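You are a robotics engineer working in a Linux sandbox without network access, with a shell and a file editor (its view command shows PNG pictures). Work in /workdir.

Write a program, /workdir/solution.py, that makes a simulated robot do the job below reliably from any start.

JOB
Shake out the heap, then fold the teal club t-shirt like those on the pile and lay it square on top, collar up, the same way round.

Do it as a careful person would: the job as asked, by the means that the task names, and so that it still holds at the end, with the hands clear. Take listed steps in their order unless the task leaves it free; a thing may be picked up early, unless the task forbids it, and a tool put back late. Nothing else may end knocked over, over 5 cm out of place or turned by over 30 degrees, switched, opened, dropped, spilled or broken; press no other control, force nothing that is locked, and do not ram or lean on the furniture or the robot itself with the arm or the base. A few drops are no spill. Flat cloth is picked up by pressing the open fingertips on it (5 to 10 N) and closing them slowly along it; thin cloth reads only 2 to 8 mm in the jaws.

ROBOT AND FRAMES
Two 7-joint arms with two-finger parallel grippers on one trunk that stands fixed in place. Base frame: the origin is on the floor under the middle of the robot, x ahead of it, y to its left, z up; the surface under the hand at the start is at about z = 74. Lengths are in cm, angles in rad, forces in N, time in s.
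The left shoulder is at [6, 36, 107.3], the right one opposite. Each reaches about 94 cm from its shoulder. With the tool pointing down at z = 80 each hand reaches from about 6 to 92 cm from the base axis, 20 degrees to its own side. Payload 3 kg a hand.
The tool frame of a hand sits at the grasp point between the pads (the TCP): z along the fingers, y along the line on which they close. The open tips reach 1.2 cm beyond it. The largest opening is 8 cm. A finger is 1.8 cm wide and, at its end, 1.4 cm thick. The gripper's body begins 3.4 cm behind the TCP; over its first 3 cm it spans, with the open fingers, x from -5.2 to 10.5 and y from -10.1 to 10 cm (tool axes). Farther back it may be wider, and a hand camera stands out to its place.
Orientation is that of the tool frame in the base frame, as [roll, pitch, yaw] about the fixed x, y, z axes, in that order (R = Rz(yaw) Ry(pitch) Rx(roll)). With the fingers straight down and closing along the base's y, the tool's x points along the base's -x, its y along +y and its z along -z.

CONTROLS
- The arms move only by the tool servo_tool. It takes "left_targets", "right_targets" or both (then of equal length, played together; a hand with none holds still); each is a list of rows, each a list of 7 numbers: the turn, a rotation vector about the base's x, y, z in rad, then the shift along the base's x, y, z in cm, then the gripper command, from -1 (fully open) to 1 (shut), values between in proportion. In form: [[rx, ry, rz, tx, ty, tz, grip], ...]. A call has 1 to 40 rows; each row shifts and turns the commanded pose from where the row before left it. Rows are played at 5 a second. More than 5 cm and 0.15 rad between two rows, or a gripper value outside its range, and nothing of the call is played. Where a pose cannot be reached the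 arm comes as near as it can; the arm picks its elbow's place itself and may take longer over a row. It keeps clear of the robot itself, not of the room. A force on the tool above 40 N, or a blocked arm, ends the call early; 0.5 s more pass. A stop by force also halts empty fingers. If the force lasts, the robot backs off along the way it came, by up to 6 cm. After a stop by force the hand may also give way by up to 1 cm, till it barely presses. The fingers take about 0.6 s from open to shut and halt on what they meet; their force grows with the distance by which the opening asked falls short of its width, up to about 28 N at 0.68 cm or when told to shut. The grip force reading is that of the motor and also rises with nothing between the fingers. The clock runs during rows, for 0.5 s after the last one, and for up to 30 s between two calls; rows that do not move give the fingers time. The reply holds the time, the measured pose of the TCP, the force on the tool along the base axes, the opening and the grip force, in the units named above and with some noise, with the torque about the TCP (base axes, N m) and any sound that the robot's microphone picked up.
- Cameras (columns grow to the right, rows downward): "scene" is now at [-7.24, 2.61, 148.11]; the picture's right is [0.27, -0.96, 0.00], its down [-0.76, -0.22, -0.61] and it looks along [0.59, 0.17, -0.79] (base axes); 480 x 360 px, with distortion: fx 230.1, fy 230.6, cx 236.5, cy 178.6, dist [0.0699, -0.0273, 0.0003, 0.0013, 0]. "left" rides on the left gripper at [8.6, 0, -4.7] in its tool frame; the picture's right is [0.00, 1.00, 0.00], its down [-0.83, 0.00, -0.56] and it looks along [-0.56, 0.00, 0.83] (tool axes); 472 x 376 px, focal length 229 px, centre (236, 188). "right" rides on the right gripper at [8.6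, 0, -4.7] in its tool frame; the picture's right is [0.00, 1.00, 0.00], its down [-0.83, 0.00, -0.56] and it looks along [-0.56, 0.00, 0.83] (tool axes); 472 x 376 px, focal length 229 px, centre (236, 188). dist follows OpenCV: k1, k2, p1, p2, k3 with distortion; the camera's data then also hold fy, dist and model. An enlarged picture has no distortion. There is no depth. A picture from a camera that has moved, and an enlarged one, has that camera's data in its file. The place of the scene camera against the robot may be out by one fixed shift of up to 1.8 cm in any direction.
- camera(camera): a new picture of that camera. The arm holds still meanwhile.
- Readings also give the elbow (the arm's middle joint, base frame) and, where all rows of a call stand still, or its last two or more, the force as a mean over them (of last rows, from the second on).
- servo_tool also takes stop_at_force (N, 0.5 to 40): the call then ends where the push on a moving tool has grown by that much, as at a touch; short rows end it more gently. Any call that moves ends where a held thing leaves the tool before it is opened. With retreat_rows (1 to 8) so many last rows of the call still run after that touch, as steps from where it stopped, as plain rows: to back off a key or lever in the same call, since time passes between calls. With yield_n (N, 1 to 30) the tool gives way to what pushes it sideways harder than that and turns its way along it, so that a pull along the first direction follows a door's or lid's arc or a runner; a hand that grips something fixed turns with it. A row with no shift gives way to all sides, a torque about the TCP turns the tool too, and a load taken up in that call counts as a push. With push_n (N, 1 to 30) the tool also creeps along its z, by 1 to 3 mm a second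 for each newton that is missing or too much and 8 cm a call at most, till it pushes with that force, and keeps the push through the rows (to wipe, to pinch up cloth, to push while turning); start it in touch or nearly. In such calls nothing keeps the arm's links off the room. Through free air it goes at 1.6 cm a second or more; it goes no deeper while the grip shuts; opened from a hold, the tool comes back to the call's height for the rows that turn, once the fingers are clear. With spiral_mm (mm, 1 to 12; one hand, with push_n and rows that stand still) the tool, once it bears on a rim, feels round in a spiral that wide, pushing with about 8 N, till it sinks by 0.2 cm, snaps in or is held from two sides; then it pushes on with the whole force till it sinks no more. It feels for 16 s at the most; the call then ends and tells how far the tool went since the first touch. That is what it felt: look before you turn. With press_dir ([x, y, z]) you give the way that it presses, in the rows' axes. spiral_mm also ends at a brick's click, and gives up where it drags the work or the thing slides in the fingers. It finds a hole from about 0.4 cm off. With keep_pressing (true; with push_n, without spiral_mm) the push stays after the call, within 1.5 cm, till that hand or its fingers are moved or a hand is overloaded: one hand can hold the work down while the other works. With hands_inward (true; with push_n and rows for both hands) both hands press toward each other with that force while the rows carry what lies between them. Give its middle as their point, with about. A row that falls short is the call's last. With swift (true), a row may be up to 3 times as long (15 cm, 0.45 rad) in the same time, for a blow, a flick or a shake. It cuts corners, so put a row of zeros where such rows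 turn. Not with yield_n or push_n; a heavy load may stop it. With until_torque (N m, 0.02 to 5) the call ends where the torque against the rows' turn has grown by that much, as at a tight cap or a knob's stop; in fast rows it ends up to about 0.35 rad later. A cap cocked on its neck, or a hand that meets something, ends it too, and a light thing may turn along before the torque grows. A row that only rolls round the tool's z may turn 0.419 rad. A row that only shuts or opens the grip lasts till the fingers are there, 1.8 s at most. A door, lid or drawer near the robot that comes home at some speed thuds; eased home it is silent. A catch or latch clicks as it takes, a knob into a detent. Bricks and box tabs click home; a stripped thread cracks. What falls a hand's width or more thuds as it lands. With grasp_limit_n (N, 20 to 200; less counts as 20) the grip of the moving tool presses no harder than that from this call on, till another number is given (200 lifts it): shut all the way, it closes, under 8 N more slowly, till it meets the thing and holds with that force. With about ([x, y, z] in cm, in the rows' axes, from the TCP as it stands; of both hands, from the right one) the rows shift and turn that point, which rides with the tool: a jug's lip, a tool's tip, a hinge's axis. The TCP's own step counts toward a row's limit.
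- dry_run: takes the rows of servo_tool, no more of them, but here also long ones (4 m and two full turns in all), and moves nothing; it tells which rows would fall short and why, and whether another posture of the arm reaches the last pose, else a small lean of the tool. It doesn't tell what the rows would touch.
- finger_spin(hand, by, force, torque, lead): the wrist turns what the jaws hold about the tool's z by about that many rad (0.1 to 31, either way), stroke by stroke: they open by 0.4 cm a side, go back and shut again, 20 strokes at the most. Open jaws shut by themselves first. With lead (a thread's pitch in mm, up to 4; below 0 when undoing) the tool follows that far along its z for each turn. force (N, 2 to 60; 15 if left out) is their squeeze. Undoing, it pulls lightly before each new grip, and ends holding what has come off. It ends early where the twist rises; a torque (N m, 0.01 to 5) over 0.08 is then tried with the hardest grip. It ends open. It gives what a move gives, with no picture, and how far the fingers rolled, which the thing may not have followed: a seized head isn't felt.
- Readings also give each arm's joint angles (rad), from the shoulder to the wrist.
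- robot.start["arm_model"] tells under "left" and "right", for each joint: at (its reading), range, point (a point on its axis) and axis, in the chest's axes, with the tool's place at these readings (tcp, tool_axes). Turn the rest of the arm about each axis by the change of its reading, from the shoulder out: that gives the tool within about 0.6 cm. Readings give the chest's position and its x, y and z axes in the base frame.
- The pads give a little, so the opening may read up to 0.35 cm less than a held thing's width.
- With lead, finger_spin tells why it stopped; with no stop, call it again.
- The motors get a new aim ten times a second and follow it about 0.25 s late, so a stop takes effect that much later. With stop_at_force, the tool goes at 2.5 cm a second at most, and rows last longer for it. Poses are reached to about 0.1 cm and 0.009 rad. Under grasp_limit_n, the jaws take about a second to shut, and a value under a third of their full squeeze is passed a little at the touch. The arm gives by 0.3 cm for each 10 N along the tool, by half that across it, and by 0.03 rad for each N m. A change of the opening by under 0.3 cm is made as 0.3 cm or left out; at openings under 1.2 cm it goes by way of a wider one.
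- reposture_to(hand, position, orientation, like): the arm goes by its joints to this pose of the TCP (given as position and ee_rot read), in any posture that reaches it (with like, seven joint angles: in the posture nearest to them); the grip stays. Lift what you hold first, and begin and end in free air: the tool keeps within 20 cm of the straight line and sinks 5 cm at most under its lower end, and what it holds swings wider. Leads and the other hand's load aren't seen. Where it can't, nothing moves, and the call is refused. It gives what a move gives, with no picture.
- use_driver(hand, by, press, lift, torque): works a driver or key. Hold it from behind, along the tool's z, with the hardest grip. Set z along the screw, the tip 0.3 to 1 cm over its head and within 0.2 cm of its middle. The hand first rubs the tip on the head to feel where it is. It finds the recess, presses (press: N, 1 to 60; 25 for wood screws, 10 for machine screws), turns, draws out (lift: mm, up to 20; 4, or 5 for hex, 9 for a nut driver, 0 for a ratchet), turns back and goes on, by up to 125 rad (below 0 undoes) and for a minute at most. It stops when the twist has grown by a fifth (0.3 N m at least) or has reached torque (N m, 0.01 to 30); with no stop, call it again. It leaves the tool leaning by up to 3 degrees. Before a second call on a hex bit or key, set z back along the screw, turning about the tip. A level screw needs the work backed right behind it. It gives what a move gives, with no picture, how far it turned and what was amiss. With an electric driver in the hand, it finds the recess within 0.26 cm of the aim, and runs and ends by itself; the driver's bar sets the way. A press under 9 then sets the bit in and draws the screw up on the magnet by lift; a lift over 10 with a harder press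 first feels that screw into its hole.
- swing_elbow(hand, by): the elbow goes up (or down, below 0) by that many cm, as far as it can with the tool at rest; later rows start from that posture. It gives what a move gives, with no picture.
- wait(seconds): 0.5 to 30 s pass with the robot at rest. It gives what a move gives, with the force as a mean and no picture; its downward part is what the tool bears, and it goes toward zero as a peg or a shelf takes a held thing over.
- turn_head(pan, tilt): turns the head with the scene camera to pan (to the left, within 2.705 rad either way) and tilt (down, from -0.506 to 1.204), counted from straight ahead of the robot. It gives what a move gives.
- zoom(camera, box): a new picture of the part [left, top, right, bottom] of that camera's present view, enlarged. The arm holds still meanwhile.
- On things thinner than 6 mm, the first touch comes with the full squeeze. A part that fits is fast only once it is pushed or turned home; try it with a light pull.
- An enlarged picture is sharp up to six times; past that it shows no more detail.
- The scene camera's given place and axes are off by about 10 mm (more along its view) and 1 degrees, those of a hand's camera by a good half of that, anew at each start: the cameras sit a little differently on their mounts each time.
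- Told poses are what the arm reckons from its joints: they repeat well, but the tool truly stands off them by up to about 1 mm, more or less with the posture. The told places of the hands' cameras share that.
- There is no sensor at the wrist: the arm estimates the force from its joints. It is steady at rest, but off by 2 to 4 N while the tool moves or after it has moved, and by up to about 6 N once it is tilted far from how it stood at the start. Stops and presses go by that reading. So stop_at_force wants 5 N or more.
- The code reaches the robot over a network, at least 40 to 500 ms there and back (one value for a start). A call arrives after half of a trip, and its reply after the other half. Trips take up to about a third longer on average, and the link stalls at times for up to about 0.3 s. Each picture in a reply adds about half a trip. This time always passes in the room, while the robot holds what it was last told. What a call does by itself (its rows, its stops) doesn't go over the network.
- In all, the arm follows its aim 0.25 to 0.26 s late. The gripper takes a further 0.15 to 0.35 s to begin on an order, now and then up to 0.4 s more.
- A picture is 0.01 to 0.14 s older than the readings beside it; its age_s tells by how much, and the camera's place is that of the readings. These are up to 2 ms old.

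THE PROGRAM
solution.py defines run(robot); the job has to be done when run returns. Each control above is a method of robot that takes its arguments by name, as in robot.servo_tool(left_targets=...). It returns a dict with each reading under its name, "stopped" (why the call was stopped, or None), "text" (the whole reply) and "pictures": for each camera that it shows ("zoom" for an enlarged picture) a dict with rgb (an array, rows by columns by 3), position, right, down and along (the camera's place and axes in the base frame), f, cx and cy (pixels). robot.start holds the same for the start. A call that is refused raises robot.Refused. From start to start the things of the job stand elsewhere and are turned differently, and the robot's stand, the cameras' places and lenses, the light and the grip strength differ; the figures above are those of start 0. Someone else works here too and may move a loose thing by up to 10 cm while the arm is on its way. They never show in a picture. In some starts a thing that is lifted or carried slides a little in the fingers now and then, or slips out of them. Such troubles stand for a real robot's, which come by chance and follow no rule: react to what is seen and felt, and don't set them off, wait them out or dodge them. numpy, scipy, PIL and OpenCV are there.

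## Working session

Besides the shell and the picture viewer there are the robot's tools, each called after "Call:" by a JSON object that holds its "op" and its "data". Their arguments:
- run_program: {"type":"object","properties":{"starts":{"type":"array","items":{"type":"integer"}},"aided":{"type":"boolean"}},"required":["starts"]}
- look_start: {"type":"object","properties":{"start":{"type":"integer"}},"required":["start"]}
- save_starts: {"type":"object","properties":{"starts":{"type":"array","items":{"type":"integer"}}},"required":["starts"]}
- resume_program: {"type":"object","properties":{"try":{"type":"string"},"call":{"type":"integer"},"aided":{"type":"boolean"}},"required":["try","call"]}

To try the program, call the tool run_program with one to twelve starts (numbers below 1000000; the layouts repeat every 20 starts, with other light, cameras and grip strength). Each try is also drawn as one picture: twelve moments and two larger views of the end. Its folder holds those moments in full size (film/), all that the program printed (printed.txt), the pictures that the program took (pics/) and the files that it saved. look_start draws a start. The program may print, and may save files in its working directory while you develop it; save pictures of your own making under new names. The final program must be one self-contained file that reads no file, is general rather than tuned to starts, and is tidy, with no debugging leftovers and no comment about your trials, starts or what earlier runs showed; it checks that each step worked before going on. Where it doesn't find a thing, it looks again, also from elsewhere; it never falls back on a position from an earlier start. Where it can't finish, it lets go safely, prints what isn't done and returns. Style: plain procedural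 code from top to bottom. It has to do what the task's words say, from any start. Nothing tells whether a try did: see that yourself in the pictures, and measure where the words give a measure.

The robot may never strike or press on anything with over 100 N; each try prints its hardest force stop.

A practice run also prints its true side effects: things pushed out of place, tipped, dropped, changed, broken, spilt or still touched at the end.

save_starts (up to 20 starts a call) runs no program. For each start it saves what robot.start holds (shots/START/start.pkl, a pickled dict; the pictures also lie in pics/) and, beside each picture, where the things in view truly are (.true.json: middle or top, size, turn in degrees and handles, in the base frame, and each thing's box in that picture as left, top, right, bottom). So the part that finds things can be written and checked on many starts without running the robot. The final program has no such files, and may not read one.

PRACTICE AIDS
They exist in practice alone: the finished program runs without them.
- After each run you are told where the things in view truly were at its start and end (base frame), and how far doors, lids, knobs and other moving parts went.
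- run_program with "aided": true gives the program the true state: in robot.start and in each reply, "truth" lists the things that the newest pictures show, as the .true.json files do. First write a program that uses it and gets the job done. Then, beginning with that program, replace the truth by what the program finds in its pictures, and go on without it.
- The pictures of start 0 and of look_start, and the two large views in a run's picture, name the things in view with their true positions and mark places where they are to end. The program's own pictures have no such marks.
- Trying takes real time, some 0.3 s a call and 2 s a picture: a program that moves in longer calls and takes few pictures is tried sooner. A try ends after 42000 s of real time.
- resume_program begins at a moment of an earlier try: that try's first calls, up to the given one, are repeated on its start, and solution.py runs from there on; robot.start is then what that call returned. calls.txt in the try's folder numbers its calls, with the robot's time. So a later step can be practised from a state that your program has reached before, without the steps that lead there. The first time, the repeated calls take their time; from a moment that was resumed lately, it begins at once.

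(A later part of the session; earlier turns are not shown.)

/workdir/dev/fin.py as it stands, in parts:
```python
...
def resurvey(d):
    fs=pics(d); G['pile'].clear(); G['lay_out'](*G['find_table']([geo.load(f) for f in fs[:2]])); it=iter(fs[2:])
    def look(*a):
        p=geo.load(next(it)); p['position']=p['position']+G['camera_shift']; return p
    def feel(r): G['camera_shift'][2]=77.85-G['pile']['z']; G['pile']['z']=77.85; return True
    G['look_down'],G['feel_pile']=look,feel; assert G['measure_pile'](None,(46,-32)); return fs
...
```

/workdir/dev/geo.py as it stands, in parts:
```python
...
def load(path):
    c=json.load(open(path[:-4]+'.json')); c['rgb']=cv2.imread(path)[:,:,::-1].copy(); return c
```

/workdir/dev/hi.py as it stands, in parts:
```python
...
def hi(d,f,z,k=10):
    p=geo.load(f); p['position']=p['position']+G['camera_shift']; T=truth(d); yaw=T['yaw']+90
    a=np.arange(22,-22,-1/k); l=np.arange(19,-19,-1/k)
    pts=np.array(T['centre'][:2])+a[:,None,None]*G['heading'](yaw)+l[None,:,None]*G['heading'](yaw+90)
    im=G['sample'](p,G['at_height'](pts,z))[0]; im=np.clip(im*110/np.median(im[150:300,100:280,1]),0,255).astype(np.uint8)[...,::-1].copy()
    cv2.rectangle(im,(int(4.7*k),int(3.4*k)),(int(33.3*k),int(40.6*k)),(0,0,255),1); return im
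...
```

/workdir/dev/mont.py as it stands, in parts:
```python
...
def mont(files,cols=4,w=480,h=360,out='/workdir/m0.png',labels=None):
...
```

Call:
{"op": "run_program", "data": {"starts": [70,71,72,73,74,75,76,77,78,79,80,81]}}

```text
start 70: the program ran to its end; ended at 277 s after 120 calls; force stops 0; side effects: none; picture: runs/037_start70/film.png
truly, at the start (base frame, cm): teal club t-shirt middle [45.0, 5.9, 78.4], its own corners (two of the hem, then the upper outer ends) [[35.7, 6.0, 74.3], [46.3, 7.6, 74.2], [35.9, -5.8, 75.2], [38.7, 12.4, 74.1]], the middle of its top edge [55.6, 1.8, 74.4], 12% lying open; yellow cloth middle [69.6, -45.3, 76.6], its own corners [[67.3, -45.1, 74.1], [71.9, -55.8, 75.6], [76.6, -37.6, 76.0], [72.6, -31.7, 74.2]], 21% lying open
truly, at the end (base frame, cm): teal club t-shirt middle [41.2, -40.1, 79.4], its own corners (two of the hem, then the upper outer ends) [[54.5, -37.7, 78.4], [53.9, -47.1, 78.3], [47.7, -44.3, 78.5], [51.4, -39.5, 79.8]], the middle of its top edge [59.0, -41.9, 78.1], 29% lying open; folded club t-shirt middle [42.5, -40.0, 76.9], turned -94.0 degrees; folded club t-shirt middle [43.3, -40.4, 74.9], turned -96.0 degrees
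The shirt lies folded on the pile.

start 71: the program ran to its end; ended at 1315 s after 532 calls; force stops 0; side effects: none; picture: runs/037_start71/film.png
truly, at the start (base frame, cm): teal club t-shirt middle [45.5, 6.9, 78.4], its own corners (two of the hem, then the upper outer ends) [[54.8, 8.1, 74.3], [44.6, 5.0, 74.2], [53.0, 19.8, 75.2], [52.7, 1.3, 74.1]], the middle of its top edge [34.5, 9.6, 74.4], 12% lying open; folded club t-shirt middle [47.3, -32.9, 76.9], turned -85.0 degrees; folded club t-shirt middle [48.0, -33.0, 74.9], turned -86.0 degrees; yellow cloth middle [75.0, -36.0, 76.6], its own corners [[72.8, -36.1, 74.1], [78.8, -46.0, 75.6], [80.9, -27.4, 76.0], [76.1, -22.1, 74.2]], 21% lying open
truly, at the end (base frame, cm): teal club t-shirt middle [45.9, -32.7, 79.4], its own corners (two of the hem, then the upper outer ends) [[59.7, -28.8, 78.4], [60.7, -39.0, 78.8], [53.4, -28.6, 80.1], [54.2, -36.3, 79.0]], the middle of its top edge [63.4, -28.3, 78.1], 28% lying open; folded club t-shirt middle [47.3, -32.9, 76.9], turned -85.0 degrees; folded club t-shirt middle [48.0, -33.0, 74.9], turned -86.0 degrees
Attempt 1 failed: the shirt slipped from a hand.
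Attempt 2 failed: the sleeve could not be pinched.
Attempt 3 failed: an arm was blocked.
Attempt 4 failed: an arm was blocked.
Attempt 5 failed: the sides are not folded evenly.
Attempt 6 failed: the sides did not fold.
The shirt lies folded on the pile.

start 72: the program ran to its end; ended at 861 s after 389 calls; force stops 0; side effects: none; picture: runs/037_start72/film.png
truly, at the start (base frame, cm): teal club t-shirt middle [45.8, 9.4, 78.4], its own corners (two of the hem, then the upper outer ends) [[55.1, 10.7, 74.3], [44.8, 7.5, 74.2], [53.0, 22.4, 75.2], [53.0, 3.9, 74.1]], the middle of its top edge [34.7, 11.9, 74.4], 12% lying open; folded club t-shirt middle [48.0, -33.5, 76.9], turned -85.0 degrees; folded club t-shirt middle [48.8, -33.8, 74.9], turned -87.0 degrees
truly, at the end (base frame, cm): teal club t-shirt middle [47.0, -34.0, 79.6], its own corners (two of the hem, then the upper outer ends) [[58.2, -28.7, 78.4], [62.3, -41.5, 78.4], [54.8, -29.2, 81.3], [53.6, -33.4, 78.5]], the middle of its top edge [64.6, -31.8, 78.1], 27% lying open; folded club t-shirt middle [48.0, -33.5, 76.9], turned -85.0 degrees; folded club t-shirt middle [48.8, -33.8, 74.9], turned -87.0 degrees
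Attempt 1 failed: the shirt is wider than the pile.
Attempt 2 failed: the shirt did not hang out.
The shirt lies folded on the pile.

start 73: the program ran to its end; ended at 204 s after 92 calls; force stops 0; side effects: none; picture: runs/037_start73/film.png
truly, at the start (base frame, cm): teal club t-shirt middle [45.5, 7.4, 78.4], its own corners (two of the hem, then the upper outer ends) [[36.2, 6.9, 74.3], [46.6, 9.3, 74.2], [37.2, -4.9, 75.2], [38.8, 13.6, 74.1]], the middle of its top edge [56.4, 4.0, 74.4], 12% lying open; folded club t-shirt middle [46.1, -38.5, 76.9], turned -91.0 degrees; folded club t-shirt middle [46.9, -38.9, 74.9], turned -92.0 degrees; yellow cloth middle [73.5, -42.0, 76.6], its own corners [[71.2, -41.9, 74.1], [76.5, -52.3, 75.6], [80.0, -33.8, 76.0], [75.6, -28.2, 74.2]], 21% lying open
truly, at the end (base frame, cm): teal club t-shirt middle [45.1, -38.5, 79.4], its own corners (two of the hem, then the upper outer ends) [[58.7, -34.6, 79.0], [58.9, -45.5, 78.5], [54.5, -36.4, 80.5], [53.7, -39.6, 78.9]], the middle of its top edge [63.1, -38.6, 78.1], 28% lying open; folded club t-shirt middle [46.1, -38.5, 76.9], turned -91.0 degrees; folded club t-shirt middle [46.9, -38.9, 74.9], turned -92.0 degrees
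The shirt lies folded on the pile.

start 74: the program ran to its end; ended at 233 s after 103 calls; force stops 0; side effects: none; picture: runs/037_start74/film.png
truly, at the start (base frame, cm): teal club t-shirt middle [45.8, 8.9, 78.4], its own corners (two of the hem, then the upper outer ends) [[55.1, 10.1, 74.3], [44.8, 7.0, 74.2], [53.3, 21.7, 75.2], [52.9, 3.2, 74.1]], the middle of its top edge [34.7, 11.5, 74.4], 12% lying open; yellow cloth middle [75.1, -34.1, 76.6], its own corners [[72.9, -34.2, 74.1], [78.9, -44.2, 75.6], [81.1, -25.6, 76.0], [76.3, -20.2, 74.2]], 21% lying open; folded club t-shirt middle [47.5, -32.5, 76.9], turned -87.0 degrees; folded club t-shirt middle [48.4, -32.9, 74.9], turned -88.0 degrees
truly, at the end (base frame, cm): teal club t-shirt middle [46.9, -32.7, 79.5], its own corners (two of the hem, then the upper outer ends) [[60.1, -24.5, 79.6], [61.1, -36.6, 78.6], [56.5, -33.3, 79.9], [55.3, -31.8, 79.7]], the middle of its top edge [63.8, -30.7, 78.1], 28% lying open; folded club t-shirt middle [47.5, -32.5, 76.9], turned -87.0 degrees; folded club t-shirt middle [48.4, -32.9, 74.9], turned -88.0 degrees
The shirt lies folded on the pile.

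start 75: the program ran to its end; ended at 684 s after 277 calls; force stops 0; side effects: none; picture: runs/037_start75/film.png
truly, at the start (base frame, cm): teal club t-shirt middle [45.0, 9.4, 78.4], its own corners (two of the hem, then the upper outer ends) [[35.7, 9.0, 74.3], [46.2, 11.2, 74.2], [36.6, -2.8, 75.2], [38.4, 15.6, 74.1]], the middle of its top edge [55.9, 5.9, 74.4], 12% lying open; folded club t-shirt middle [45.2, -36.5, 76.9], turned -91.0 degrees; yellow cloth middle [72.6, -40.2, 76.6], its own corners [[70.3, -40.1, 74.1], [75.6, -50.5, 75.6], [79.2, -32.1, 76.0], [74.8, -26.4, 74.2]], 21% lying open; folded club t-shirt middle [46.0, -36.9, 74.9], turned -93.0 degrees
truly, at the end (base frame, cm): teal club t-shirt middle [44.2, -36.1, 79.5], its own corners (two of the hem, then the upper outer ends) [[55.1, -30.4, 79.0], [58.9, -43.1, 78.1], [52.2, -31.5, 81.8], [51.9, -36.2, 79.2]], the middle of its top edge [61.7, -35.2, 78.1], 28% lying open; folded club t-shirt middle [45.2, -36.5, 76.9], turned -91.0 degrees; folded club t-shirt middle [46.0, -36.9, 74.9], turned -93.0 degrees
Attempt 1 failed: the sides are not folded evenly.
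Attempt 2 failed: the shirt does not lie flat.
The shirt lies folded on the pile.

start 76: the program ran to its end; ended at 1444 s after 568 calls; force stops 0; side effects: none; picture: runs/037_start76/film.png
truly, at the start (base frame, cm): teal club t-shirt middle [46.2, 7.0, 78.4], its own corners (two of the hem, then the upper outer ends) [[36.9, 6.4, 74.3], [47.3, 8.8, 74.2], [37.9, -5.3, 75.2], [39.5, 13.1, 74.1]], the middle of its top edge [57.1, 3.6, 74.4], 12% lying open; folded club t-shirt middle [46.8, -38.9, 76.9], turned -91.0 degrees; folded club t-shirt middle [47.7, -39.4, 74.9], turned -92.0 degrees; yellow cloth middle [74.2, -42.3, 76.6], its own corners [[72.0, -42.3, 74.1], [77.3, -52.7, 75.6], [80.7, -34.2, 76.0], [76.3, -28.6, 74.2]], 21% lying open
truly, at the end (base frame, cm): teal club t-shirt middle [45.7, -39.1, 79.2], its own corners (two of the hem, then the upper outer ends) [[58.2, -33.4, 78.1], [62.9, -44.9, 78.1], [51.3, -33.4, 80.1], [52.7, -37.2, 78.4]], the middle of its top edge [63.5, -39.1, 78.1], 27% lying open; folded club t-shirt middle [46.8, -38.9, 76.9], turned -91.0 degrees; folded club t-shirt middle [47.7, -39.4, 74.9], turned -92.0 degrees
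Attempt 1 failed: the shirt slipped from a hand.
Attempt 2 failed: the side could not be pinched.
Attempt 3 failed: the shirt sticks out from the pile.
Attempt 4 failed: the shirt does not lie flat.
Attempt 5 failed: the shirt slipped from a hand.
Attempt 6 failed: the shirt does not lie flat.
The shirt lies folded on the pile.

start 77: the program ran to its end; ended at 280 s after 113 calls; force stops 0; side effects: none; picture: runs/037_start77/film.png
truly, at the start (base frame, cm): teal club t-shirt middle [44.6, 8.6, 78.4], its own corners (two of the hem, then the upper outer ends) [[53.9, 9.7, 74.3], [43.6, 6.7, 74.2], [52.0, 21.4, 75.2], [51.7, 2.9, 74.1]], the middle of its top edge [33.5, 11.2, 74.4], 12% lying open; folded club t-shirt middle [46.3, -32.8, 76.9], turned -87.0 degrees; folded club t-shirt middle [47.2, -33.2, 74.9], turned -88.0 degrees; yellow cloth middle [73.9, -34.4, 76.6], its own corners [[71.6, -34.5, 74.1], [77.6, -44.5, 75.6], [79.8, -25.9, 76.0], [75.0, -20.5, 74.2]], 21% lying open
truly, at the end (base frame, cm): teal club t-shirt middle [45.3, -32.2, 79.4], its own corners (two of the hem, then the upper outer ends) [[58.0, -26.3, 78.4], [60.9, -37.8, 78.4], [52.2, -25.7, 80.8], [53.7, -33.3, 78.9]], the middle of its top edge [63.0, -31.5, 78.1], 28% lying open; folded club t-shirt middle [46.3, -32.8, 76.9], turned -87.0 degrees; folded club t-shirt middle [47.2, -33.2, 74.9], turned -88.0 degrees
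The shirt lies folded on the pile.

start 78: the program ran to its end; ended at 1296 s after 512 calls; force stops 0; side effects: none; picture: runs/037_start78/film.png
truly, at the start (base frame, cm): teal club t-shirt middle [47.1, 4.3, 78.4], its own corners (two of the hem, then the upper outer ends) [[56.5, 4.9, 74.3], [46.0, 2.5, 74.2], [55.4, 16.6, 75.2], [53.8, -1.8, 74.1]], the middle of its top edge [36.2, 7.7, 74.4], 12% lying open; folded club t-shirt middle [46.0, -37.0, 76.9], turned -91.0 degrees; folded club t-shirt middle [46.8, -37.5, 74.9], turned -92.0 degrees; yellow cloth middle [73.4, -40.5, 76.6], its own corners [[71.2, -40.5, 74.1], [76.4, -50.9, 75.6], [79.9, -32.4, 76.0], [75.5, -26.8, 74.2]], 21% lying open
truly, at the end (base frame, cm): teal club t-shirt middle [45.6, -37.3, 79.5], its own corners (two of the hem, then the upper outer ends) [[57.7, -33.5, 78.9], [59.7, -44.3, 78.0], [55.6, -37.3, 80.8], [52.9, -37.8, 80.3]], the middle of its top edge [63.1, -38.6, 78.1], 28% lying open; folded club t-shirt middle [46.0, -37.0, 76.9], turned -91.0 degrees; folded club t-shirt middle [46.8, -37.5, 74.9], turned -92.0 degrees
Attempt 1 failed: the shirt is wider than the pile.
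Attempt 2 failed: the shirt sticks out from the pile.
Attempt 3 failed: the shirt does not lie flat.
Attempt 4 failed: the shirt does not lie flat.
Attempt 5 failed: the shirt does not lie flat.
The shirt lies folded on the pile.

start 79: the program ran to its end; ended at 2130 s after 816 calls; force stops 0; side effects: none; picture: runs/037_start79/film.png
truly, at the start (base frame, cm): teal club t-shirt middle [45.7, 4.6, 78.4], its own corners (two of the hem, then the upper outer ends) [[55.1, 5.2, 74.3], [44.6, 2.8, 74.2], [54.0, 16.9, 75.2], [52.5, -1.5, 74.1]], the middle of its top edge [34.8, 7.9, 74.4], 12% lying open; folded club t-shirt middle [45.0, -36.8, 76.9], turned -90.0 degrees; yellow cloth middle [72.4, -40.1, 76.6], its own corners [[70.2, -40.1, 74.1], [75.5, -50.4, 75.6], [78.9, -31.9, 76.0], [74.4, -26.3, 74.2]], 21% lying open; folded club t-shirt middle [45.8, -37.2, 74.9], turned -92.0 degrees
truly, at the end (base frame, cm): teal club t-shirt middle [45.4, -35.3, 79.6], its own corners (two of the hem, then the upper outer ends) [[60.4, -28.6, 78.6], [57.5, -43.1, 78.1], [54.6, -36.3, 80.4], [55.9, -37.1, 78.5]], the middle of its top edge [63.0, -33.4, 78.3], 28% lying open; folded club t-shirt middle [45.0, -36.8, 76.9], turned -90.0 degrees; folded club t-shirt middle [45.8, -37.2, 74.9], turned -92.0 degrees
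Attempt 1 failed: the shirt is wider than the pile.
Attempt 2 failed: the shirt does not lie flat.
Attempt 3 failed: the shirt does not lie square on the pile.
Attempt 4 failed: the shirt did not hang out.
Attempt 5 failed: the shirt sticks out from the pile.
Attempt 6 failed: the shirt is wider than the pile.
Attempt 7 failed: the shirt sticks out from the pile.
The shirt does not lie neatly folded on the pile.

start 80: the program ran to its end; ended at 844 s after 346 calls; force stops 0; side effects: none; picture: runs/037_start80/film.png
truly, at the start (base frame, cm): teal club t-shirt middle [47.5, 8.2, 78.4], its own corners (two of the hem, then the upper outer ends) [[56.7, 9.9, 74.3], [46.6, 6.3, 74.2], [54.3, 21.4, 75.2], [54.9, 2.9, 74.1]], the middle of its top edge [36.3, 10.3, 74.4], 12% lying open; folded club t-shirt middle [51.4, -33.0, 76.9], turned -84.0 degrees; folded club t-shirt middle [52.3, -33.3, 74.9], turned -85.0 degrees; yellow cloth middle [79.0, -33.2, 76.6], its own corners [[76.8, -33.4, 74.1], [83.3, -43.1, 75.6], [84.5, -24.3, 76.0], [79.5, -19.3, 74.2]], 21% lying open
truly, at the end (base frame, cm): teal club t-shirt middle [50.7, -33.4, 79.4], its own corners (two of the hem, then the upper outer ends) [[64.0, -29.2, 78.4], [65.1, -38.5, 78.1], [60.4, -28.1, 81.1], [57.8, -35.1, 78.7]], the middle of its top edge [68.4, -31.1, 78.1], 28% lying open; folded club t-shirt middle [51.4, -33.0, 76.9], turned -84.0 degrees; folded club t-shirt middle [52.3, -33.3, 74.9], turned -85.0 degrees
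Attempt 1 failed: the shirt sticks out from the pile.
Attempt 2 failed: the shirt sticks out from the pile.
The shirt lies folded on the pile.

start 81: the program ran to its end; ended at 277 s after 122 calls; force stops 0; side effects: none; picture: runs/037_start81/film.png
truly, at the start (base frame, cm): teal club t-shirt middle [42.7, 11.7, 78.4], its own corners (two of the hem, then the upper outer ends) [[33.3, 10.8, 74.3], [43.7, 13.6, 74.2], [34.8, -0.9, 75.2], [35.7, 17.6, 74.1]], the middle of its top edge [53.6, 8.7, 74.4], 12% lying open; folded club t-shirt middle [44.1, -32.3, 76.9], turned -89.0 degrees
truly, at the end (base frame, cm): teal club t-shirt middle [42.5, -32.0, 79.3], its own corners (two of the hem, then the upper outer ends) [[55.8, -26.8, 79.1], [57.5, -38.2, 78.6], [50.1, -26.5, 80.2], [48.8, -31.4, 78.9]], the middle of its top edge [60.7, -31.6, 78.1], 28% lying open; folded club t-shirt middle [44.1, -32.3, 76.9], turned -89.0 degrees; folded club t-shirt middle [44.9, -32.7, 74.9], turned -90.0 degrees
The shirt lies folded on the pile.
```

```bash
cd /workdir; python3 dev/fin.py 4 runs/037_start*; cp m0.png m1.png; ls runs/037_start* -d | xargs -P 2 -I{} sh -c 'python3 dev/tab.py {} > /tmp/tab_$(basename {}).txt 2>&1'; cat > dev/tabs.py <<'E'
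import glob,re,sys
for f in sorted(glob.glob('/tmp/tab_%s*.txt'%sys.argv[1])):
    o=[];last=0
    for l in open(f):
        w=l.split()
        if len(w)<3 or not w[0].isdigit(): continue
        c=int(w[0])
        if c-last>30: o.append('\n    ||%d'%c)
        last=c
        if w[1]=='span': o.append('%s(%s,%s,%s%s)'%(w[2][:2],w[7],w[9],w[11][:-2],' p'+w[17] if len(w)>17 else ''))
        elif w[1]=='STRIP':
            o.append('S[%s o%s]'%(' '.join(re.search(r'\[(.*)\]',l)[1].split()),re.search(r'off (\S+)',l)[1]))
        elif w[1]=='COLLAR': o.append('C'+w[2])
    print(f[9:-4],' '.join(o))
E
python3 dev/tabs.py 037
```

```text
037_start70 edges beyond pile: far 1.2 near -0.1 left 0.9 right 1.0 | length +1.1 width +1.4 bulge 0.3 yaw -1 collar 1.4
037_start71 edges beyond pile: far 0.8 near 0.3 left 0.7 right 0.1 | length +1.0 width -0.1 bulge 0.2 yaw 2 collar -1.1
037_start72 edges beyond pile: far 1.2 near 0.1 left -0.5 right 1.4 | length +1.3 width +0.5 bulge 0.4 yaw 0 collar 0.4
037_start73 edges beyond pile: far 1.4 near -0.1 left 0.5 right 0.8 | length +1.2 width +1.2 bulge 0.3 yaw -1 collar 0.9
037_start74 edges beyond pile: far 0.8 near -0.1 left 1.2 right 0.5 | length +0.7 width +1.4 bulge 0.3 yaw 1 collar 1.2
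037_start75 edges beyond pile: far 0.5 near -0.2 left 1.1 right 0.6 | length +0.3 width +1.8 bulge 0.3 yaw 4 collar 0.8
037_start76 edges beyond pile: far 1.1 near -0.1 left -0.1 right 0.1 | length +1.0 width +0.0 bulge 0.3 yaw 1 collar 2.1
037_start77 edges beyond pile: far 1.4 near 0.0 left 0.4 right 0.5 | length +1.4 width +0.6 bulge 0.5 yaw 0 collar 0.9
037_start78 edges beyond pile: far 1.8 near -0.5 left 0.1 right 1.1 | length +1.3 width +1.3 bulge 0.4 yaw -1 collar 1.8
037_start79 edges beyond pile: far 3.0 near -0.5 left 1.9 right 0.4 | length +2.5 width +2.2 bulge 0.4 yaw 1 collar -0.2
    ( the shirt sticks out from the pile )
037_start80 edges beyond pile: far 1.6 near -0.2 left -0.0 right 1.5 | length +1.3 width +1.3 bulge 0.3 yaw 1 collar 0.5
037_start81 edges beyond pile: far 1.1 near 0.4 left 0.5 right 0.5 | length +1.5 width +0.8 bulge 0.3 yaw 1 collar 0.6
037_start70 
    ||91 57(0.54,0.06,+9 p0.4) S[-0.8 -1. -0.9 -0.7 -0.5 -0.8 -0.5 o1.0] C1.2
037_start71 
    ||189 51(0.51,1.01,+10 p-2.4) 55(0.52,0.63,+7) 58(0.45,0.10,-0 p1.2) S[-0.7 -1.2 -1.6 -2.1 -2.4 -1.9 -2.5 o-0.1] 
    ||300 56(0.73,0.18,-3 p2.7) 57(0.43,0.11,+1) 56(0.65,0.07,-6 p3.7) S[-1.7 -2.9 -4.2 -5.6 -7.1 -6.4 -5.9 o-1.4] 
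    ||420 52(0.93,0.60,+2) 55(0.66,0.23,-4 p-1.1) 
    ||503 61(0.63,0.11,+8 p-1.5) S[-1.6 -1.5 -1.6 -1.3 -1.3 -1. -0.7 o-1.0] C-1.1
037_start72 
    ||63 57(0.57,0.08,+8) 57(0.35,0.11,+2 p1.3) S[-2. -1.9 -1.7 -1.4 -1.4 -1.1 -1.1 o0.3] 
    ||349 57(0.39,0.10,+5) 57(0.43,0.16,+4 p2.3) S[-2.4 -2.6 -2.6 -2.4 -3.1 -2.6 -2.6 o-0.1] C0.5
037_start73 
    ||63 58(0.50,0.06,+12 p0.0) S[-1.3 -1.8 -2.4 -2.4 -2.3 -2.8 -2.5 o0.4] C-0.4
037_start74 
    ||63 55(0.74,0.21,+6) 56(0.57,0.11,+4 p1.4) S[-1.4 -1.1 -1.3 -0.9 -0.9 -1. -0.8 o1.2] C1.2
037_start75 
    ||64 54(0.61,0.68,+32 p1.9) 57(0.30,0.64,+10) 55(0.51,0.07,+2 p5.2) S[-1.7 -0.7 -0.7 -0.7 -1.2 -1.6 -2.2 o2.7] 
    ||155 55(0.51,0.08,+2 p6.6) 55(0.51,0.07,+3 p6.6) 55(0.51,0.07,+2 p6.6) 
    ||237 56(0.30,0.20,+6) 56(0.35,0.17,+4 p3.1) S[-1.3 -1. -1. -1.1 -1. -1.5 -2.1 o2.0] C1.0
037_start76 
    ||64 52(0.58,0.77,+13 p0.1) 
    ||164 58(0.50,0.14,+12 p-0.0) 
    ||234 58(0.47,0.05,+14 p0.1) S[-1.4 -1.9 -2.6 -2.3 -1.9 -1.9 -1.4 o0.5] 
    ||346 55(0.71,0.90,+27 p-0.8) 
    ||426 54(0.41,0.77,+14 p0.7) 53(0.34,0.23,-11) 55(0.52,0.08,+0 p6.2) 55(0.52,0.08,+0 p6.2) 55(0.52,0.09,+0 p6.2) 
    ||529 58(0.34,0.08,+6) 58(0.26,0.08,+4 p0.9) S[-1.8 -2. -2.1 -1.8 -1.7 -1.6 -1.4 o1.1] C0.6
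037_start77 
    ||63 57(0.61,0.18,+23 p0.1) 58(0.26,0.08,+4) 57(0.40,0.09,-0 p1.3) S[-1.3 -1. -1.1 -0.9 -1. -1.4 -1.3 o1.3] C0.9
037_start78 
    ||63 56(0.51,0.16,+8) 57(0.23,0.14,+5 p2.2) S[-2. -1.6 -1.7 -1.4 -1.4 -1.3 -1.3 o1.1] 
    ||186 57(0.55,0.27,+13 p1.0) S[-1.3 -1. -1. -0.7 -0.4 -0.4 -0.6 o1.7] 
    ||298 54(0.58,0.83,+21 p1.2) 49(0.36,0.27,-17) 51(0.66,0.07,-9 p6.4) 51(0.65,0.07,-9 p6.3) 51(0.65,0.07,-9 p6.3) 
    ||374 47(0.70,0.11,-12 p6.9) 48(0.70,0.13,-11 p7.1) 48(0.70,0.48,-6 p7.0) 
    ||429 51(0.69,0.10,-4 p6.1) 51(0.69,0.08,-5 p6.0) 51(0.70,0.08,-5 p6.0) 
    ||483 57(0.54,0.07,+13 p1.2) S[-1.4 -1.6 -1.5 -1.1 -0.9 -0.8 0.1 o1.8] C1.8
037_start79 
    ||63 57(0.43,0.17,+8) 58(0.23,0.10,+5 p1.6) S[-1.1 -1.3 -1.5 -1.6 -1.6 -1.8 -2.1 o1.1] 
    ||185 53(0.59,0.69,+22 p-0.2) 51(0.47,0.42,-7) 52(0.43,0.47,-3 p6.2) 52(0.43,0.48,-3 p6.2) 52(0.43,0.48,-3 p6.2) 
    ||260 56(0.52,0.63,+26 p0.9) 55(0.31,0.20,-8) 56(0.50,0.12,+2 p4.2) S[-1.4 -0.9 -0.6 -0.3 -1.1 -1.4 -2.5 o1.4] 
    ||560 57(0.59,0.04,+14 p0.5) S[-1.4 -2.2 -2.9 -3.6 -3.4 -3.9 -4.3 o0.8] 
    ||671 57(0.48,0.06,+9 p0.3) S[-0.2 -1.2 -1.8 -2.1 -1.6 -1.3 -1.3 o1.4] 
    ||782 58(0.53,0.06,+12 p0.1) S[-1.7 -3.1 -4.2 -4.4 -3.6 -3. -3.2 o0.2]
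037_start80 
    ||63 58(0.39,0.14,+4) 58(0.24,0.09,+3 p1.1) S[-2.2 -2.1 -1.9 -2.1 -2.1 -2.1 -1.6 o1.1] 
    ||185 50(0.63,0.78,+24 p1.0) 51(0.43,0.74,+9) 54(0.55,0.41,+16 p2.3) S[-2.4 -2.6 -2.6 -2.1 -2.1 -1.8 -1.2 o0.9] 
    ||317 58(0.38,0.07,+4 p0.3) S[-2.2 -2.4 -2.9 -3.1 -2.6 -2.6 -2.4 o0.5] C1.0
037_start81 
    ||92 58(0.49,0.10,+9 p0.7) S[-1.7 -1.7 -1.3 -1.3 -1.2 -0.9 -0.4 o1.0] C-0.6
```

View /workdir/m1.png

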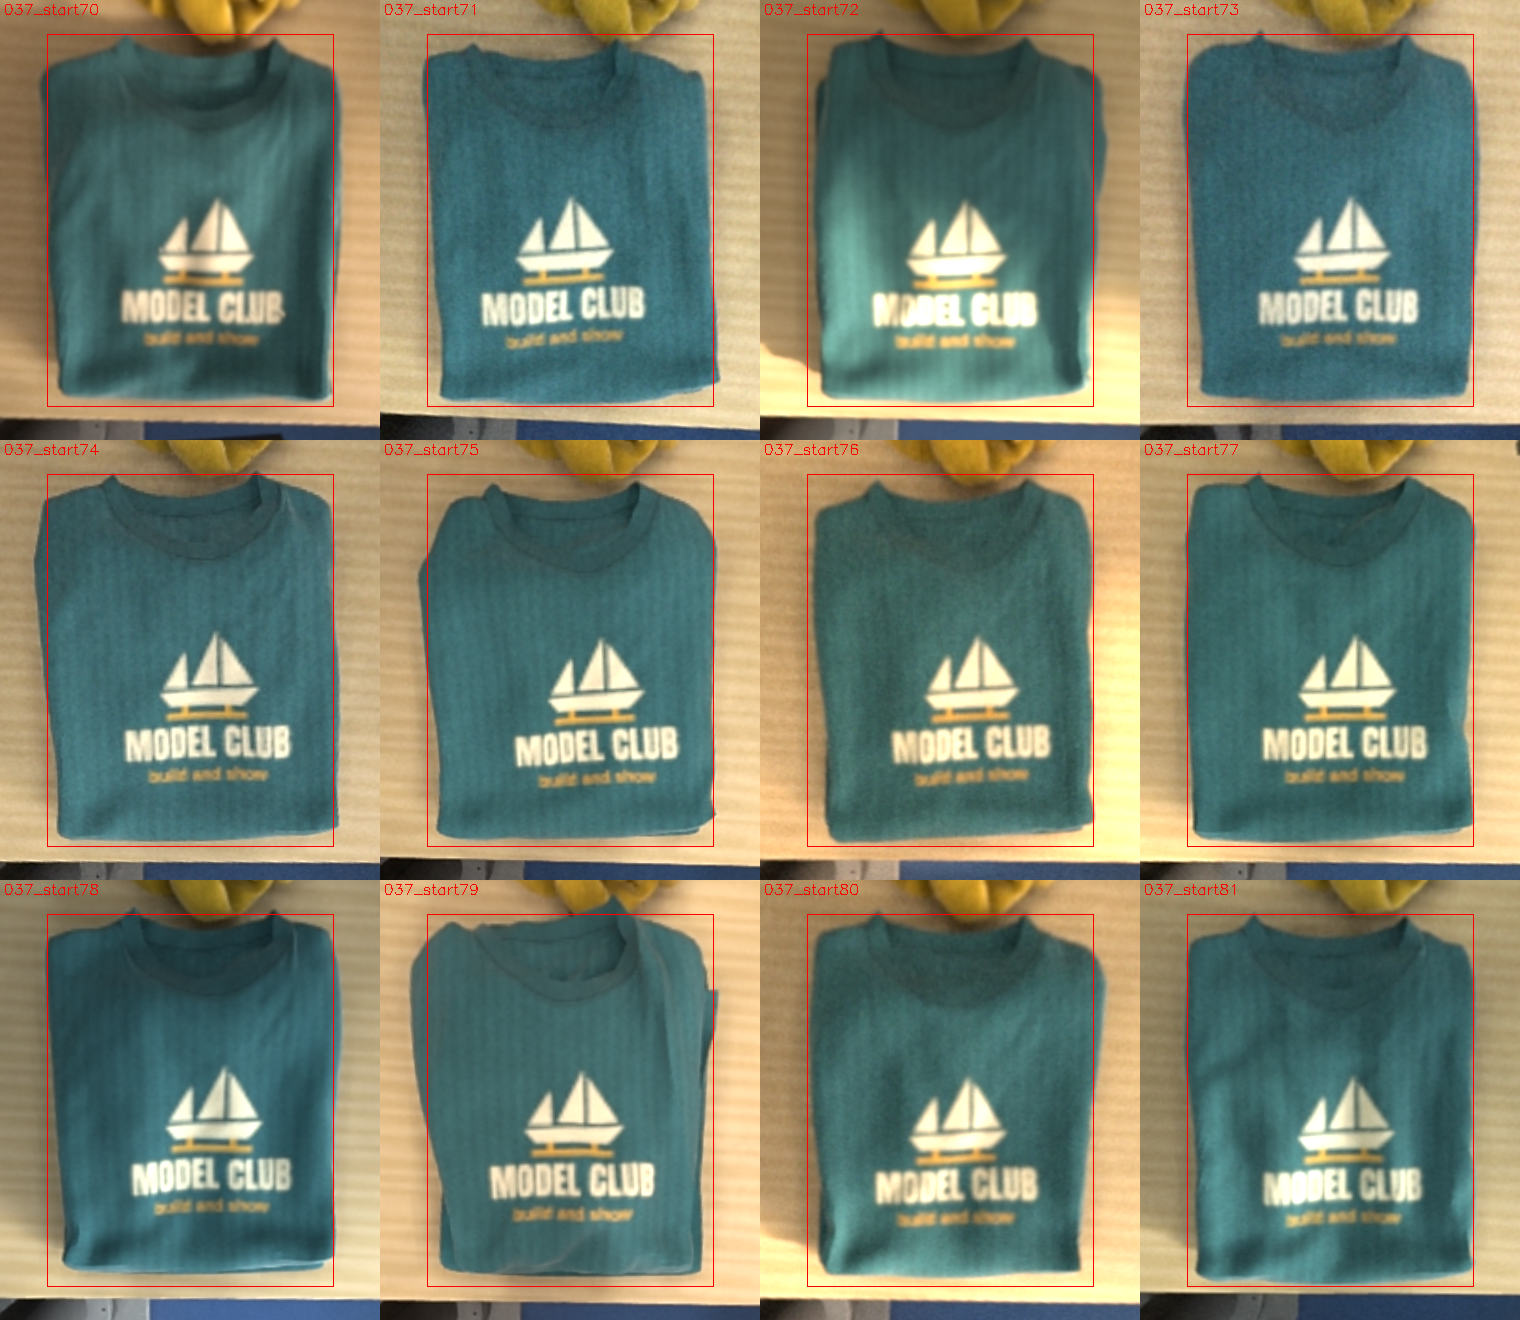

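```bash
cd /workdir; cmp solution.py dev/final_037.py; cat > dev/rej.py <<'E'
from fin import *
ims=[];lab=[]
for d in sys.argv[1:]:
    fs=resurvey(d); P=G['pile']
    calls=[l.split() for l in open(d+'/calls.txt')]; cams=[c for c in calls if c[3] in('camera','zoom')]
    prev=None
    for i,(c,f) in list(enumerate(zip(cams,fs)))[6:]:
        if 'right' not in f: prev=None; continue
        p=geo.load(f); p['position']=p['position']+G['camera_shift']
        if p['position'][2]<116: prev=None; continue
        G['look_down']=G['close_up']=lambda *a:p
        if p['position'][1]>-20: prev='strip' if prev=='aim' else None; continue
        if prev!='strip':
            try: G['aim_at_pile'](None); prev='aim'
            except G['Lost']: prev=None
            continue
        prev=None; G['now']['t']=float(c[1])
        def placed(m,ce,y,b,w):
            q=G['pile_coordinates'](G['PLAN'][m>0]); h=np.array([P['length'],P['width']])/2; a,z=q.max(0)-h,-q.min(0)-h
            print(d[5:],c[0],c[1],'pile %.1fx%.1f'%(P['length'],P['width']),'far %.1f near %.1f left %.1f right %.1f | width %+.1f bulge %.1f yaw %d print'%(a[0],z[0],a[1],z[1],w,b,round(y-P['yaw'])),G['pile_coordinates'](ce).round(1),end=' ')
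        G['placed']=placed
        try: G['check_pile'](None); print('ok')
        except G['Lost'] as e:
            print('REJ',e); ims.append(hi(d,f,79.55)); lab.append(d[9:]+' '+c[0])
mont(ims,5,380,440,labels=lab)
E
python3 dev/rej.py runs/037_start7[12689] runs/037_start80
```

```text
037_start71 531 1314.0 pile 34.9x27.9 far 0.4 near 0.6 left 0.9 right -0.1 | width +0.0 bulge 0.2 yaw 3 print [0.7 1.3] ok
037_start72 102 237.8 pile 35.0x27.9 far 0.5 near 0.5 left 1.2 right 1.1 | width +2.3 bulge 0.4 yaw -2 print [-0.  -0.7] REJ the shirt is wider than the pile
037_start72 388 861.0 pile 35.0x27.9 far 0.9 near 0.4 left -0.1 right 1.1 | width +0.5 bulge 0.4 yaw 1 print [0.2 0. ] ok
037_start76 262 675.8 pile 34.2x27.2 far 1.5 near 0.0 left 2.2 right -0.4 | width +1.8 bulge 0.4 yaw 0 print [ 1.2 -0.5] REJ the shirt sticks out from the pile
037_start76 567 1443.3 pile 34.2x27.2 far 0.8 near 0.2 left 0.2 right -0.2 | width +0.0 bulge 0.3 yaw 1 print [ 0.8 -1.2] ok
037_start78 102 255.0 pile 34.7x27.7 far 0.6 near 0.1 left 1.2 right 1.3 | width +2.5 bulge 0.3 yaw 1 print [ 1. -1.] REJ the shirt is wider than the pile
037_start78 214 535.2 pile 34.7x27.7 far 2.4 near -0.1 left 0.7 right 0.6 | width +1.3 bulge 0.2 yaw 0 print [ 1.5 -2. ] REJ the shirt sticks out from the pile
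037_start78 511 1295.5 pile 34.7x27.7 far 1.3 near -0.1 left 0.5 right 0.7 | width +1.3 bulge 0.4 yaw 0 print [ 1.5 -1.5] ok
037_start79 102 267.5 pile 34.8x27.5 far 1.1 near 0.1 left 1.7 right 0.8 | width +2.5 bulge 0.3 yaw 0 print [ 0.8 -1.2] REJ the shirt is wider than the pile
037_start79 317 863.1 pile 34.8x27.5 far -1.0 near 1.8 left 1.7 right 0.0 | width +1.8 bulge 0.6 yaw 9 print [-1.1  0.3] REJ the shirt does not lie square on the pile
037_start79 588 1532.1 pile 34.8x27.5 far 0.3 near 0.2 left 2.0 right 2.5 | width +4.5 bulge 0.5 yaw -3 print [ 0.2 -1.5] REJ the shirt sticks out from the pile
037_start79 699 1819.7 pile 34.8x27.5 far 1.4 near 0.1 left 1.6 right 1.4 | width +2.8 bulge 0.4 yaw -2 print [ 1.2 -1.8] REJ the shirt is wider than the pile
037_start79 810 2115.8 pile 34.8x27.5 far 2.5 near -0.0 left 2.1 right 0.1 | width +2.2 bulge 0.5 yaw 1 print [1.  0.3] REJ the shirt sticks out from the pile
037_start80 102 244.6 pile 34.6x27.6 far 1.0 near 0.2 left 2.3 right 0.7 | width +2.9 bulge 0.2 yaw 0 print [ 0.8 -1. ] REJ the shirt sticks out from the pile
037_start80 234 571.3 pile 34.6x27.6 far 0.5 near 0.4 left 2.8 right 0.1 | width +2.6 bulge 0.3 yaw 4 print [ 0.3 -0.2] REJ the shirt sticks out from the pile
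037_start80 345 843.1 pile 34.6x27.6 far 1.1 near 0.2 left 0.4 right 1.1 | width +1.3 bulge 0.3 yaw 0 print [ 0.5 -0.3] ok
```

View /workdir/m0.png

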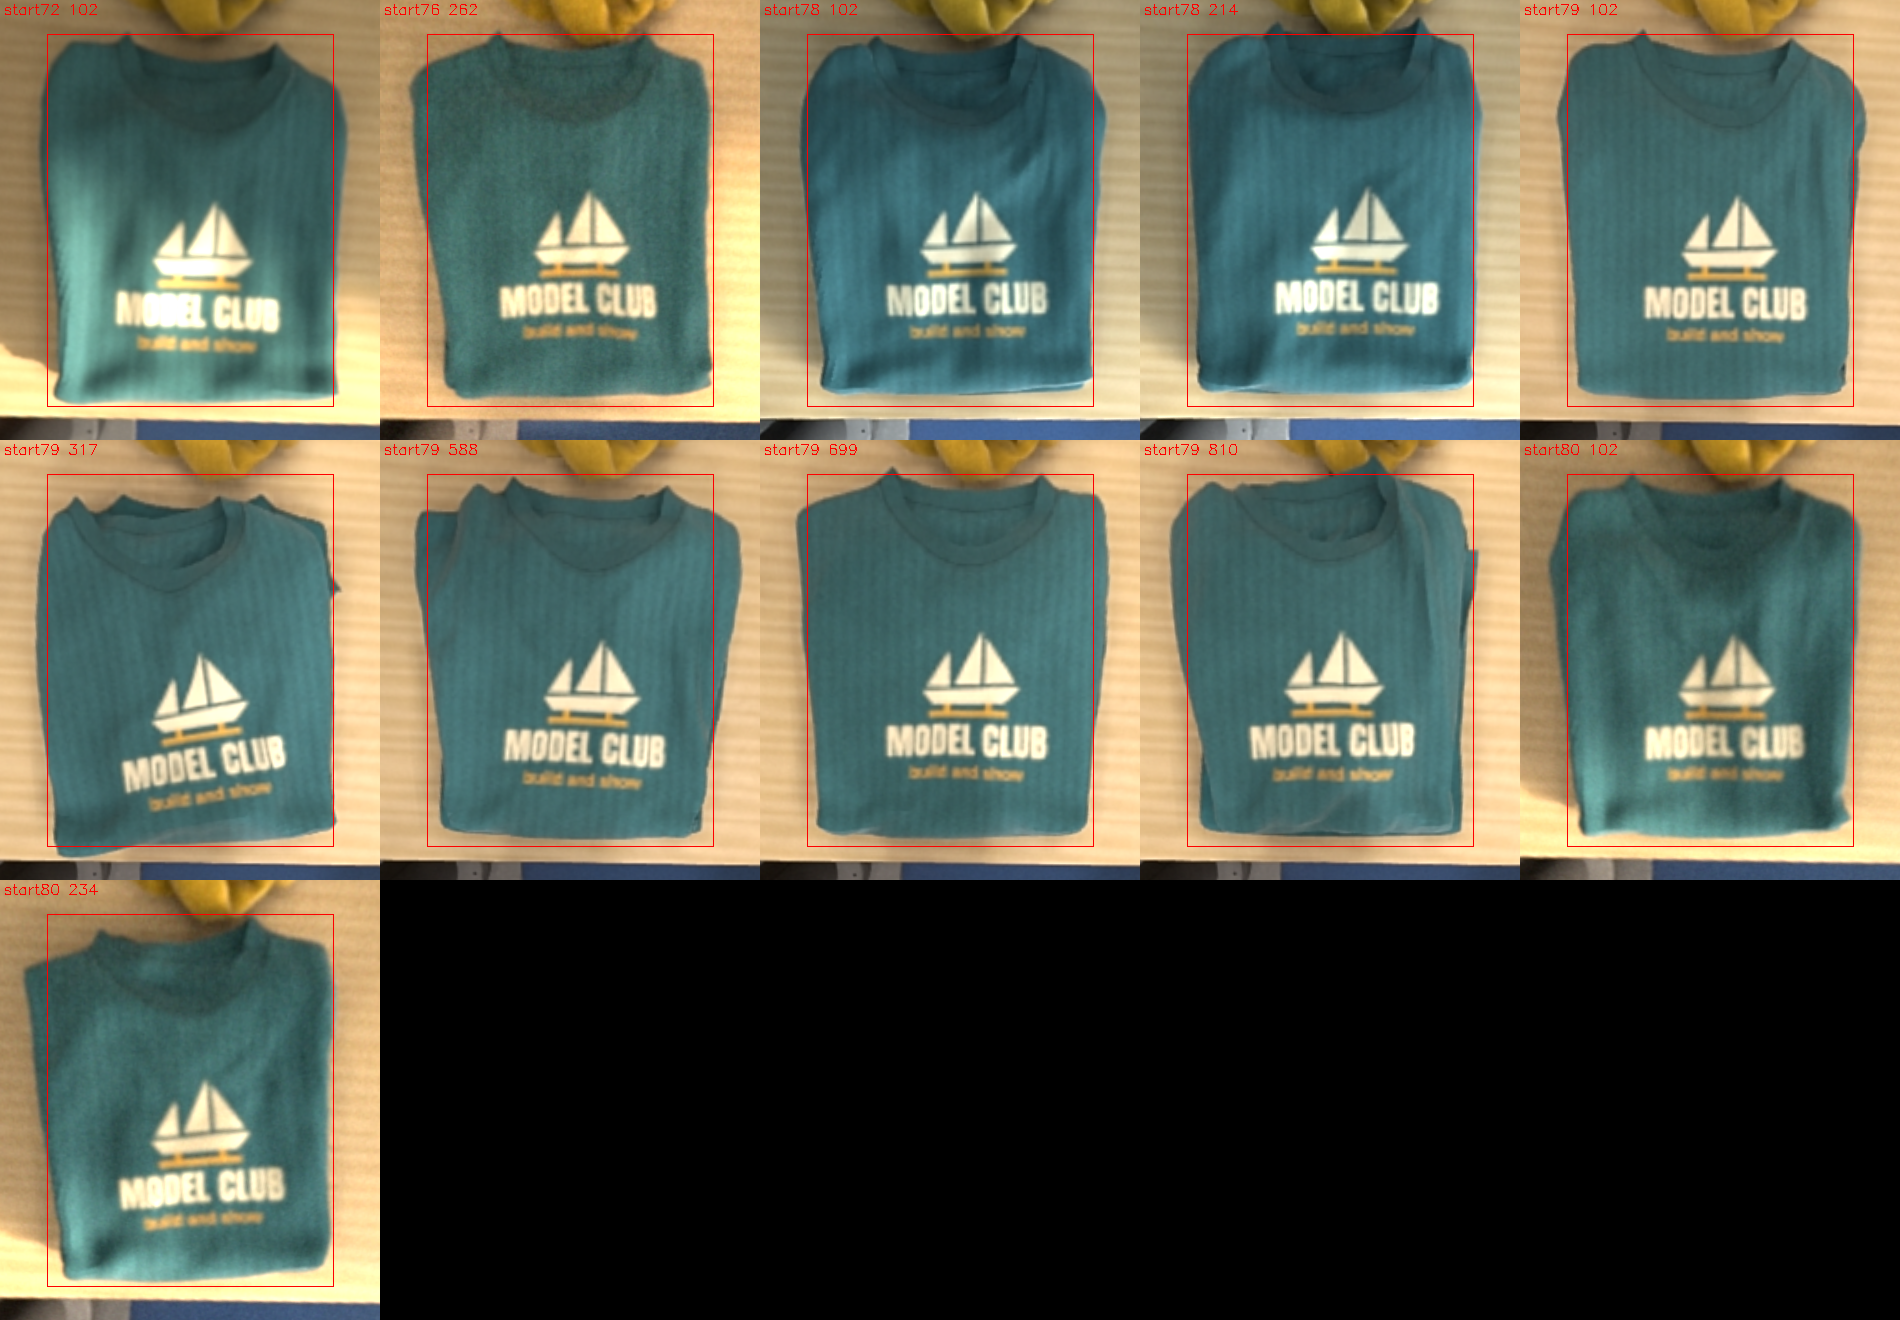

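```bash
cd /workdir; cat runs/037_start71/printed.txt; grep -v "servo_tool$\|camera$" runs/037_start71/calls.txt | head -30 | cut -c1-220; sed -n 45,150p runs/037_start71/calls.txt | awk '{printf "%s:%s:%s ", $1,$2,substr($4,1,3)}'; echo; ls runs/037_start71 runs/037_start71/film; python3 - <<'E'
import cv2,numpy as np,glob
d='runs/037_start71'
calls=[l.split() for l in open(d+'/calls.txt')]; cams=[c for c in calls if c[3] in('camera','zoom')]
fs=[f for f in sorted(glob.glob(d+'/pics/*.png')) if '/000_' not in f]
ims=[];last=''
for c,f in zip(cams,fs):
    k=f.split('_')[-1]
    if 40<int(c[0])<275 and not (k==last=='scene.png'):
        im=cv2.resize(cv2.imread(f),(270,205)); cv2.putText(im,'%s %ss %s'%(c[0],c[1][:-2],k[:-4]),(3,14),0,0.5,(0,0,255),1); ims.append(im)
    last=k
while len(ims)%7: ims.append(ims[0]*0)
cv2.imwrite('m0.png',np.vstack([np.hstack(ims[i:i+7]) for i in range(0,len(ims),7)]))
E
```

```text
Attempt 1 failed: the shirt slipped from a hand.
Attempt 2 failed: the sleeve could not be pinched.
Attempt 3 failed: an arm was blocked.
Attempt 4 failed: an arm was blocked.
Attempt 5 failed: the sides are not folded evenly.
Attempt 6 failed: the sides did not fold.
The shirt lies folded on the pile.
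15 27.8 s turn_head
50 108.8 s reposture_to
79 171.8 s reposture_to
87 194.4 s reposture_to
108 244.9 s reposture_to
136 310.1 s reposture_to
143 320.4 s reposture_to
146 324.3 s reposture_to
149 329.7 s reposture_to
188 423.1 s reposture_to
201 463.9 s reposture_to
211 496.6 s reposture_to
212 498.3 s reposture_to
224 531.1 s reposture_to
242 580.5 s reposture_to
248 595.2 s reposture_to
287 689.5 s reposture_to
299 722.6 s reposture_to
309 754.8 s reposture_to
310 756.8 s reposture_to
320 789.1 s reposture_to
332 820.6 s reposture_to
340 833.3 s reposture_to
378 921.0 s reposture_to
406 978.0 s reposture_to
419 1015.7 s reposture_to
429 1048.4 s reposture_to
430 1050.2 s reposture_to
442 1085.4 s reposture_to
450 1097.5 s reposture_to
45:100.0:ser 46:101.1:ser 47:101.5:cam 48:103.5:ser 49:105.4:ser 50:108.8:rep 51:109.2:cam 52:110.7:ser 53:112.2:ser 54:115.2:ser 55:115.5:cam 56:118.3:ser 57:121.4:ser 58:123.1:ser 59:126.9:ser 60:131.3:ser 61:135.0:ser 62:135.3:cam 63:135.9:cam 64:136.4:cam 65:136.9:cam 66:140.7:ser 67:141.1:cam 68:143.8:ser 69:149.0:ser 70:152.1:ser 71:155.0:ser 72:156.8:ser 73:159.7:ser 74:163.3:ser 75:164.4:ser 76:164.7:cam 77:166.4:ser 78:168.2:ser 79:171.8:rep 80:172.1:cam 81:175.1:ser 82:176.7:ser 83:186.6:ser 84:188.2:ser 85:190.1:ser 86:191.7:ser 87:194.4:rep 88:196.7:ser 89:199.6:ser 90:204.3:ser 91:204.7:cam 92:205.2:cam 93:205.8:cam 94:206.3:cam 95:209.9:ser 96:210.2:cam 97:213.4:ser 98:221.9:ser 99:224.8:ser 100:228.8:ser 101:229.9:ser 102:232.7:ser 103:236.1:ser 104:237.4:ser 105:237.8:cam 106:239.4:ser 107:241.4:ser 108:244.9:rep 109:245.2:cam 110:247.5:ser 111:249.8:ser 112:252.8:ser 113:253.2:cam 114:256.6:ser 115:258.3:ser 116:262.8:ser 117:267.3:ser 118:270.9:ser 119:271.2:cam 120:271.8:cam 121:272.3:cam 122:272.8:cam 123:276.6:ser 124:276.9:cam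 125:279.6:ser 126:288.1:ser 127:290.9:ser 128:293.5:ser 129:294.6:ser 130:297.4:ser 131:300.8:ser 132:301.9:ser 133:302.2:cam 134:304.8:ser 135:306.7:ser 136:310.1:rep 137:310.4:cam 138:311.9:ser 139:313.4:ser 140:316.6:ser 141:317.0:cam 142:319.0:ser 143:320.4:rep 144:320.8:cam 145:322.9:ser 146:324.3:rep 147:325.4:ser 148:328.0:ser 149:329.7:rep 150:331.6:ser 
runs/037_start71:
calls.txt
film
film.png
pics
printed.txt
solution.py

runs/037_start71/film:
00_0s.png
01_160s.png
02_319s.png
03_522s.png
04_650s.png
05_851s.png
06_885s.png
07_945s.png
08_1124s.png
09_1147s.png
10_1148s.png
11_1315s.png
```

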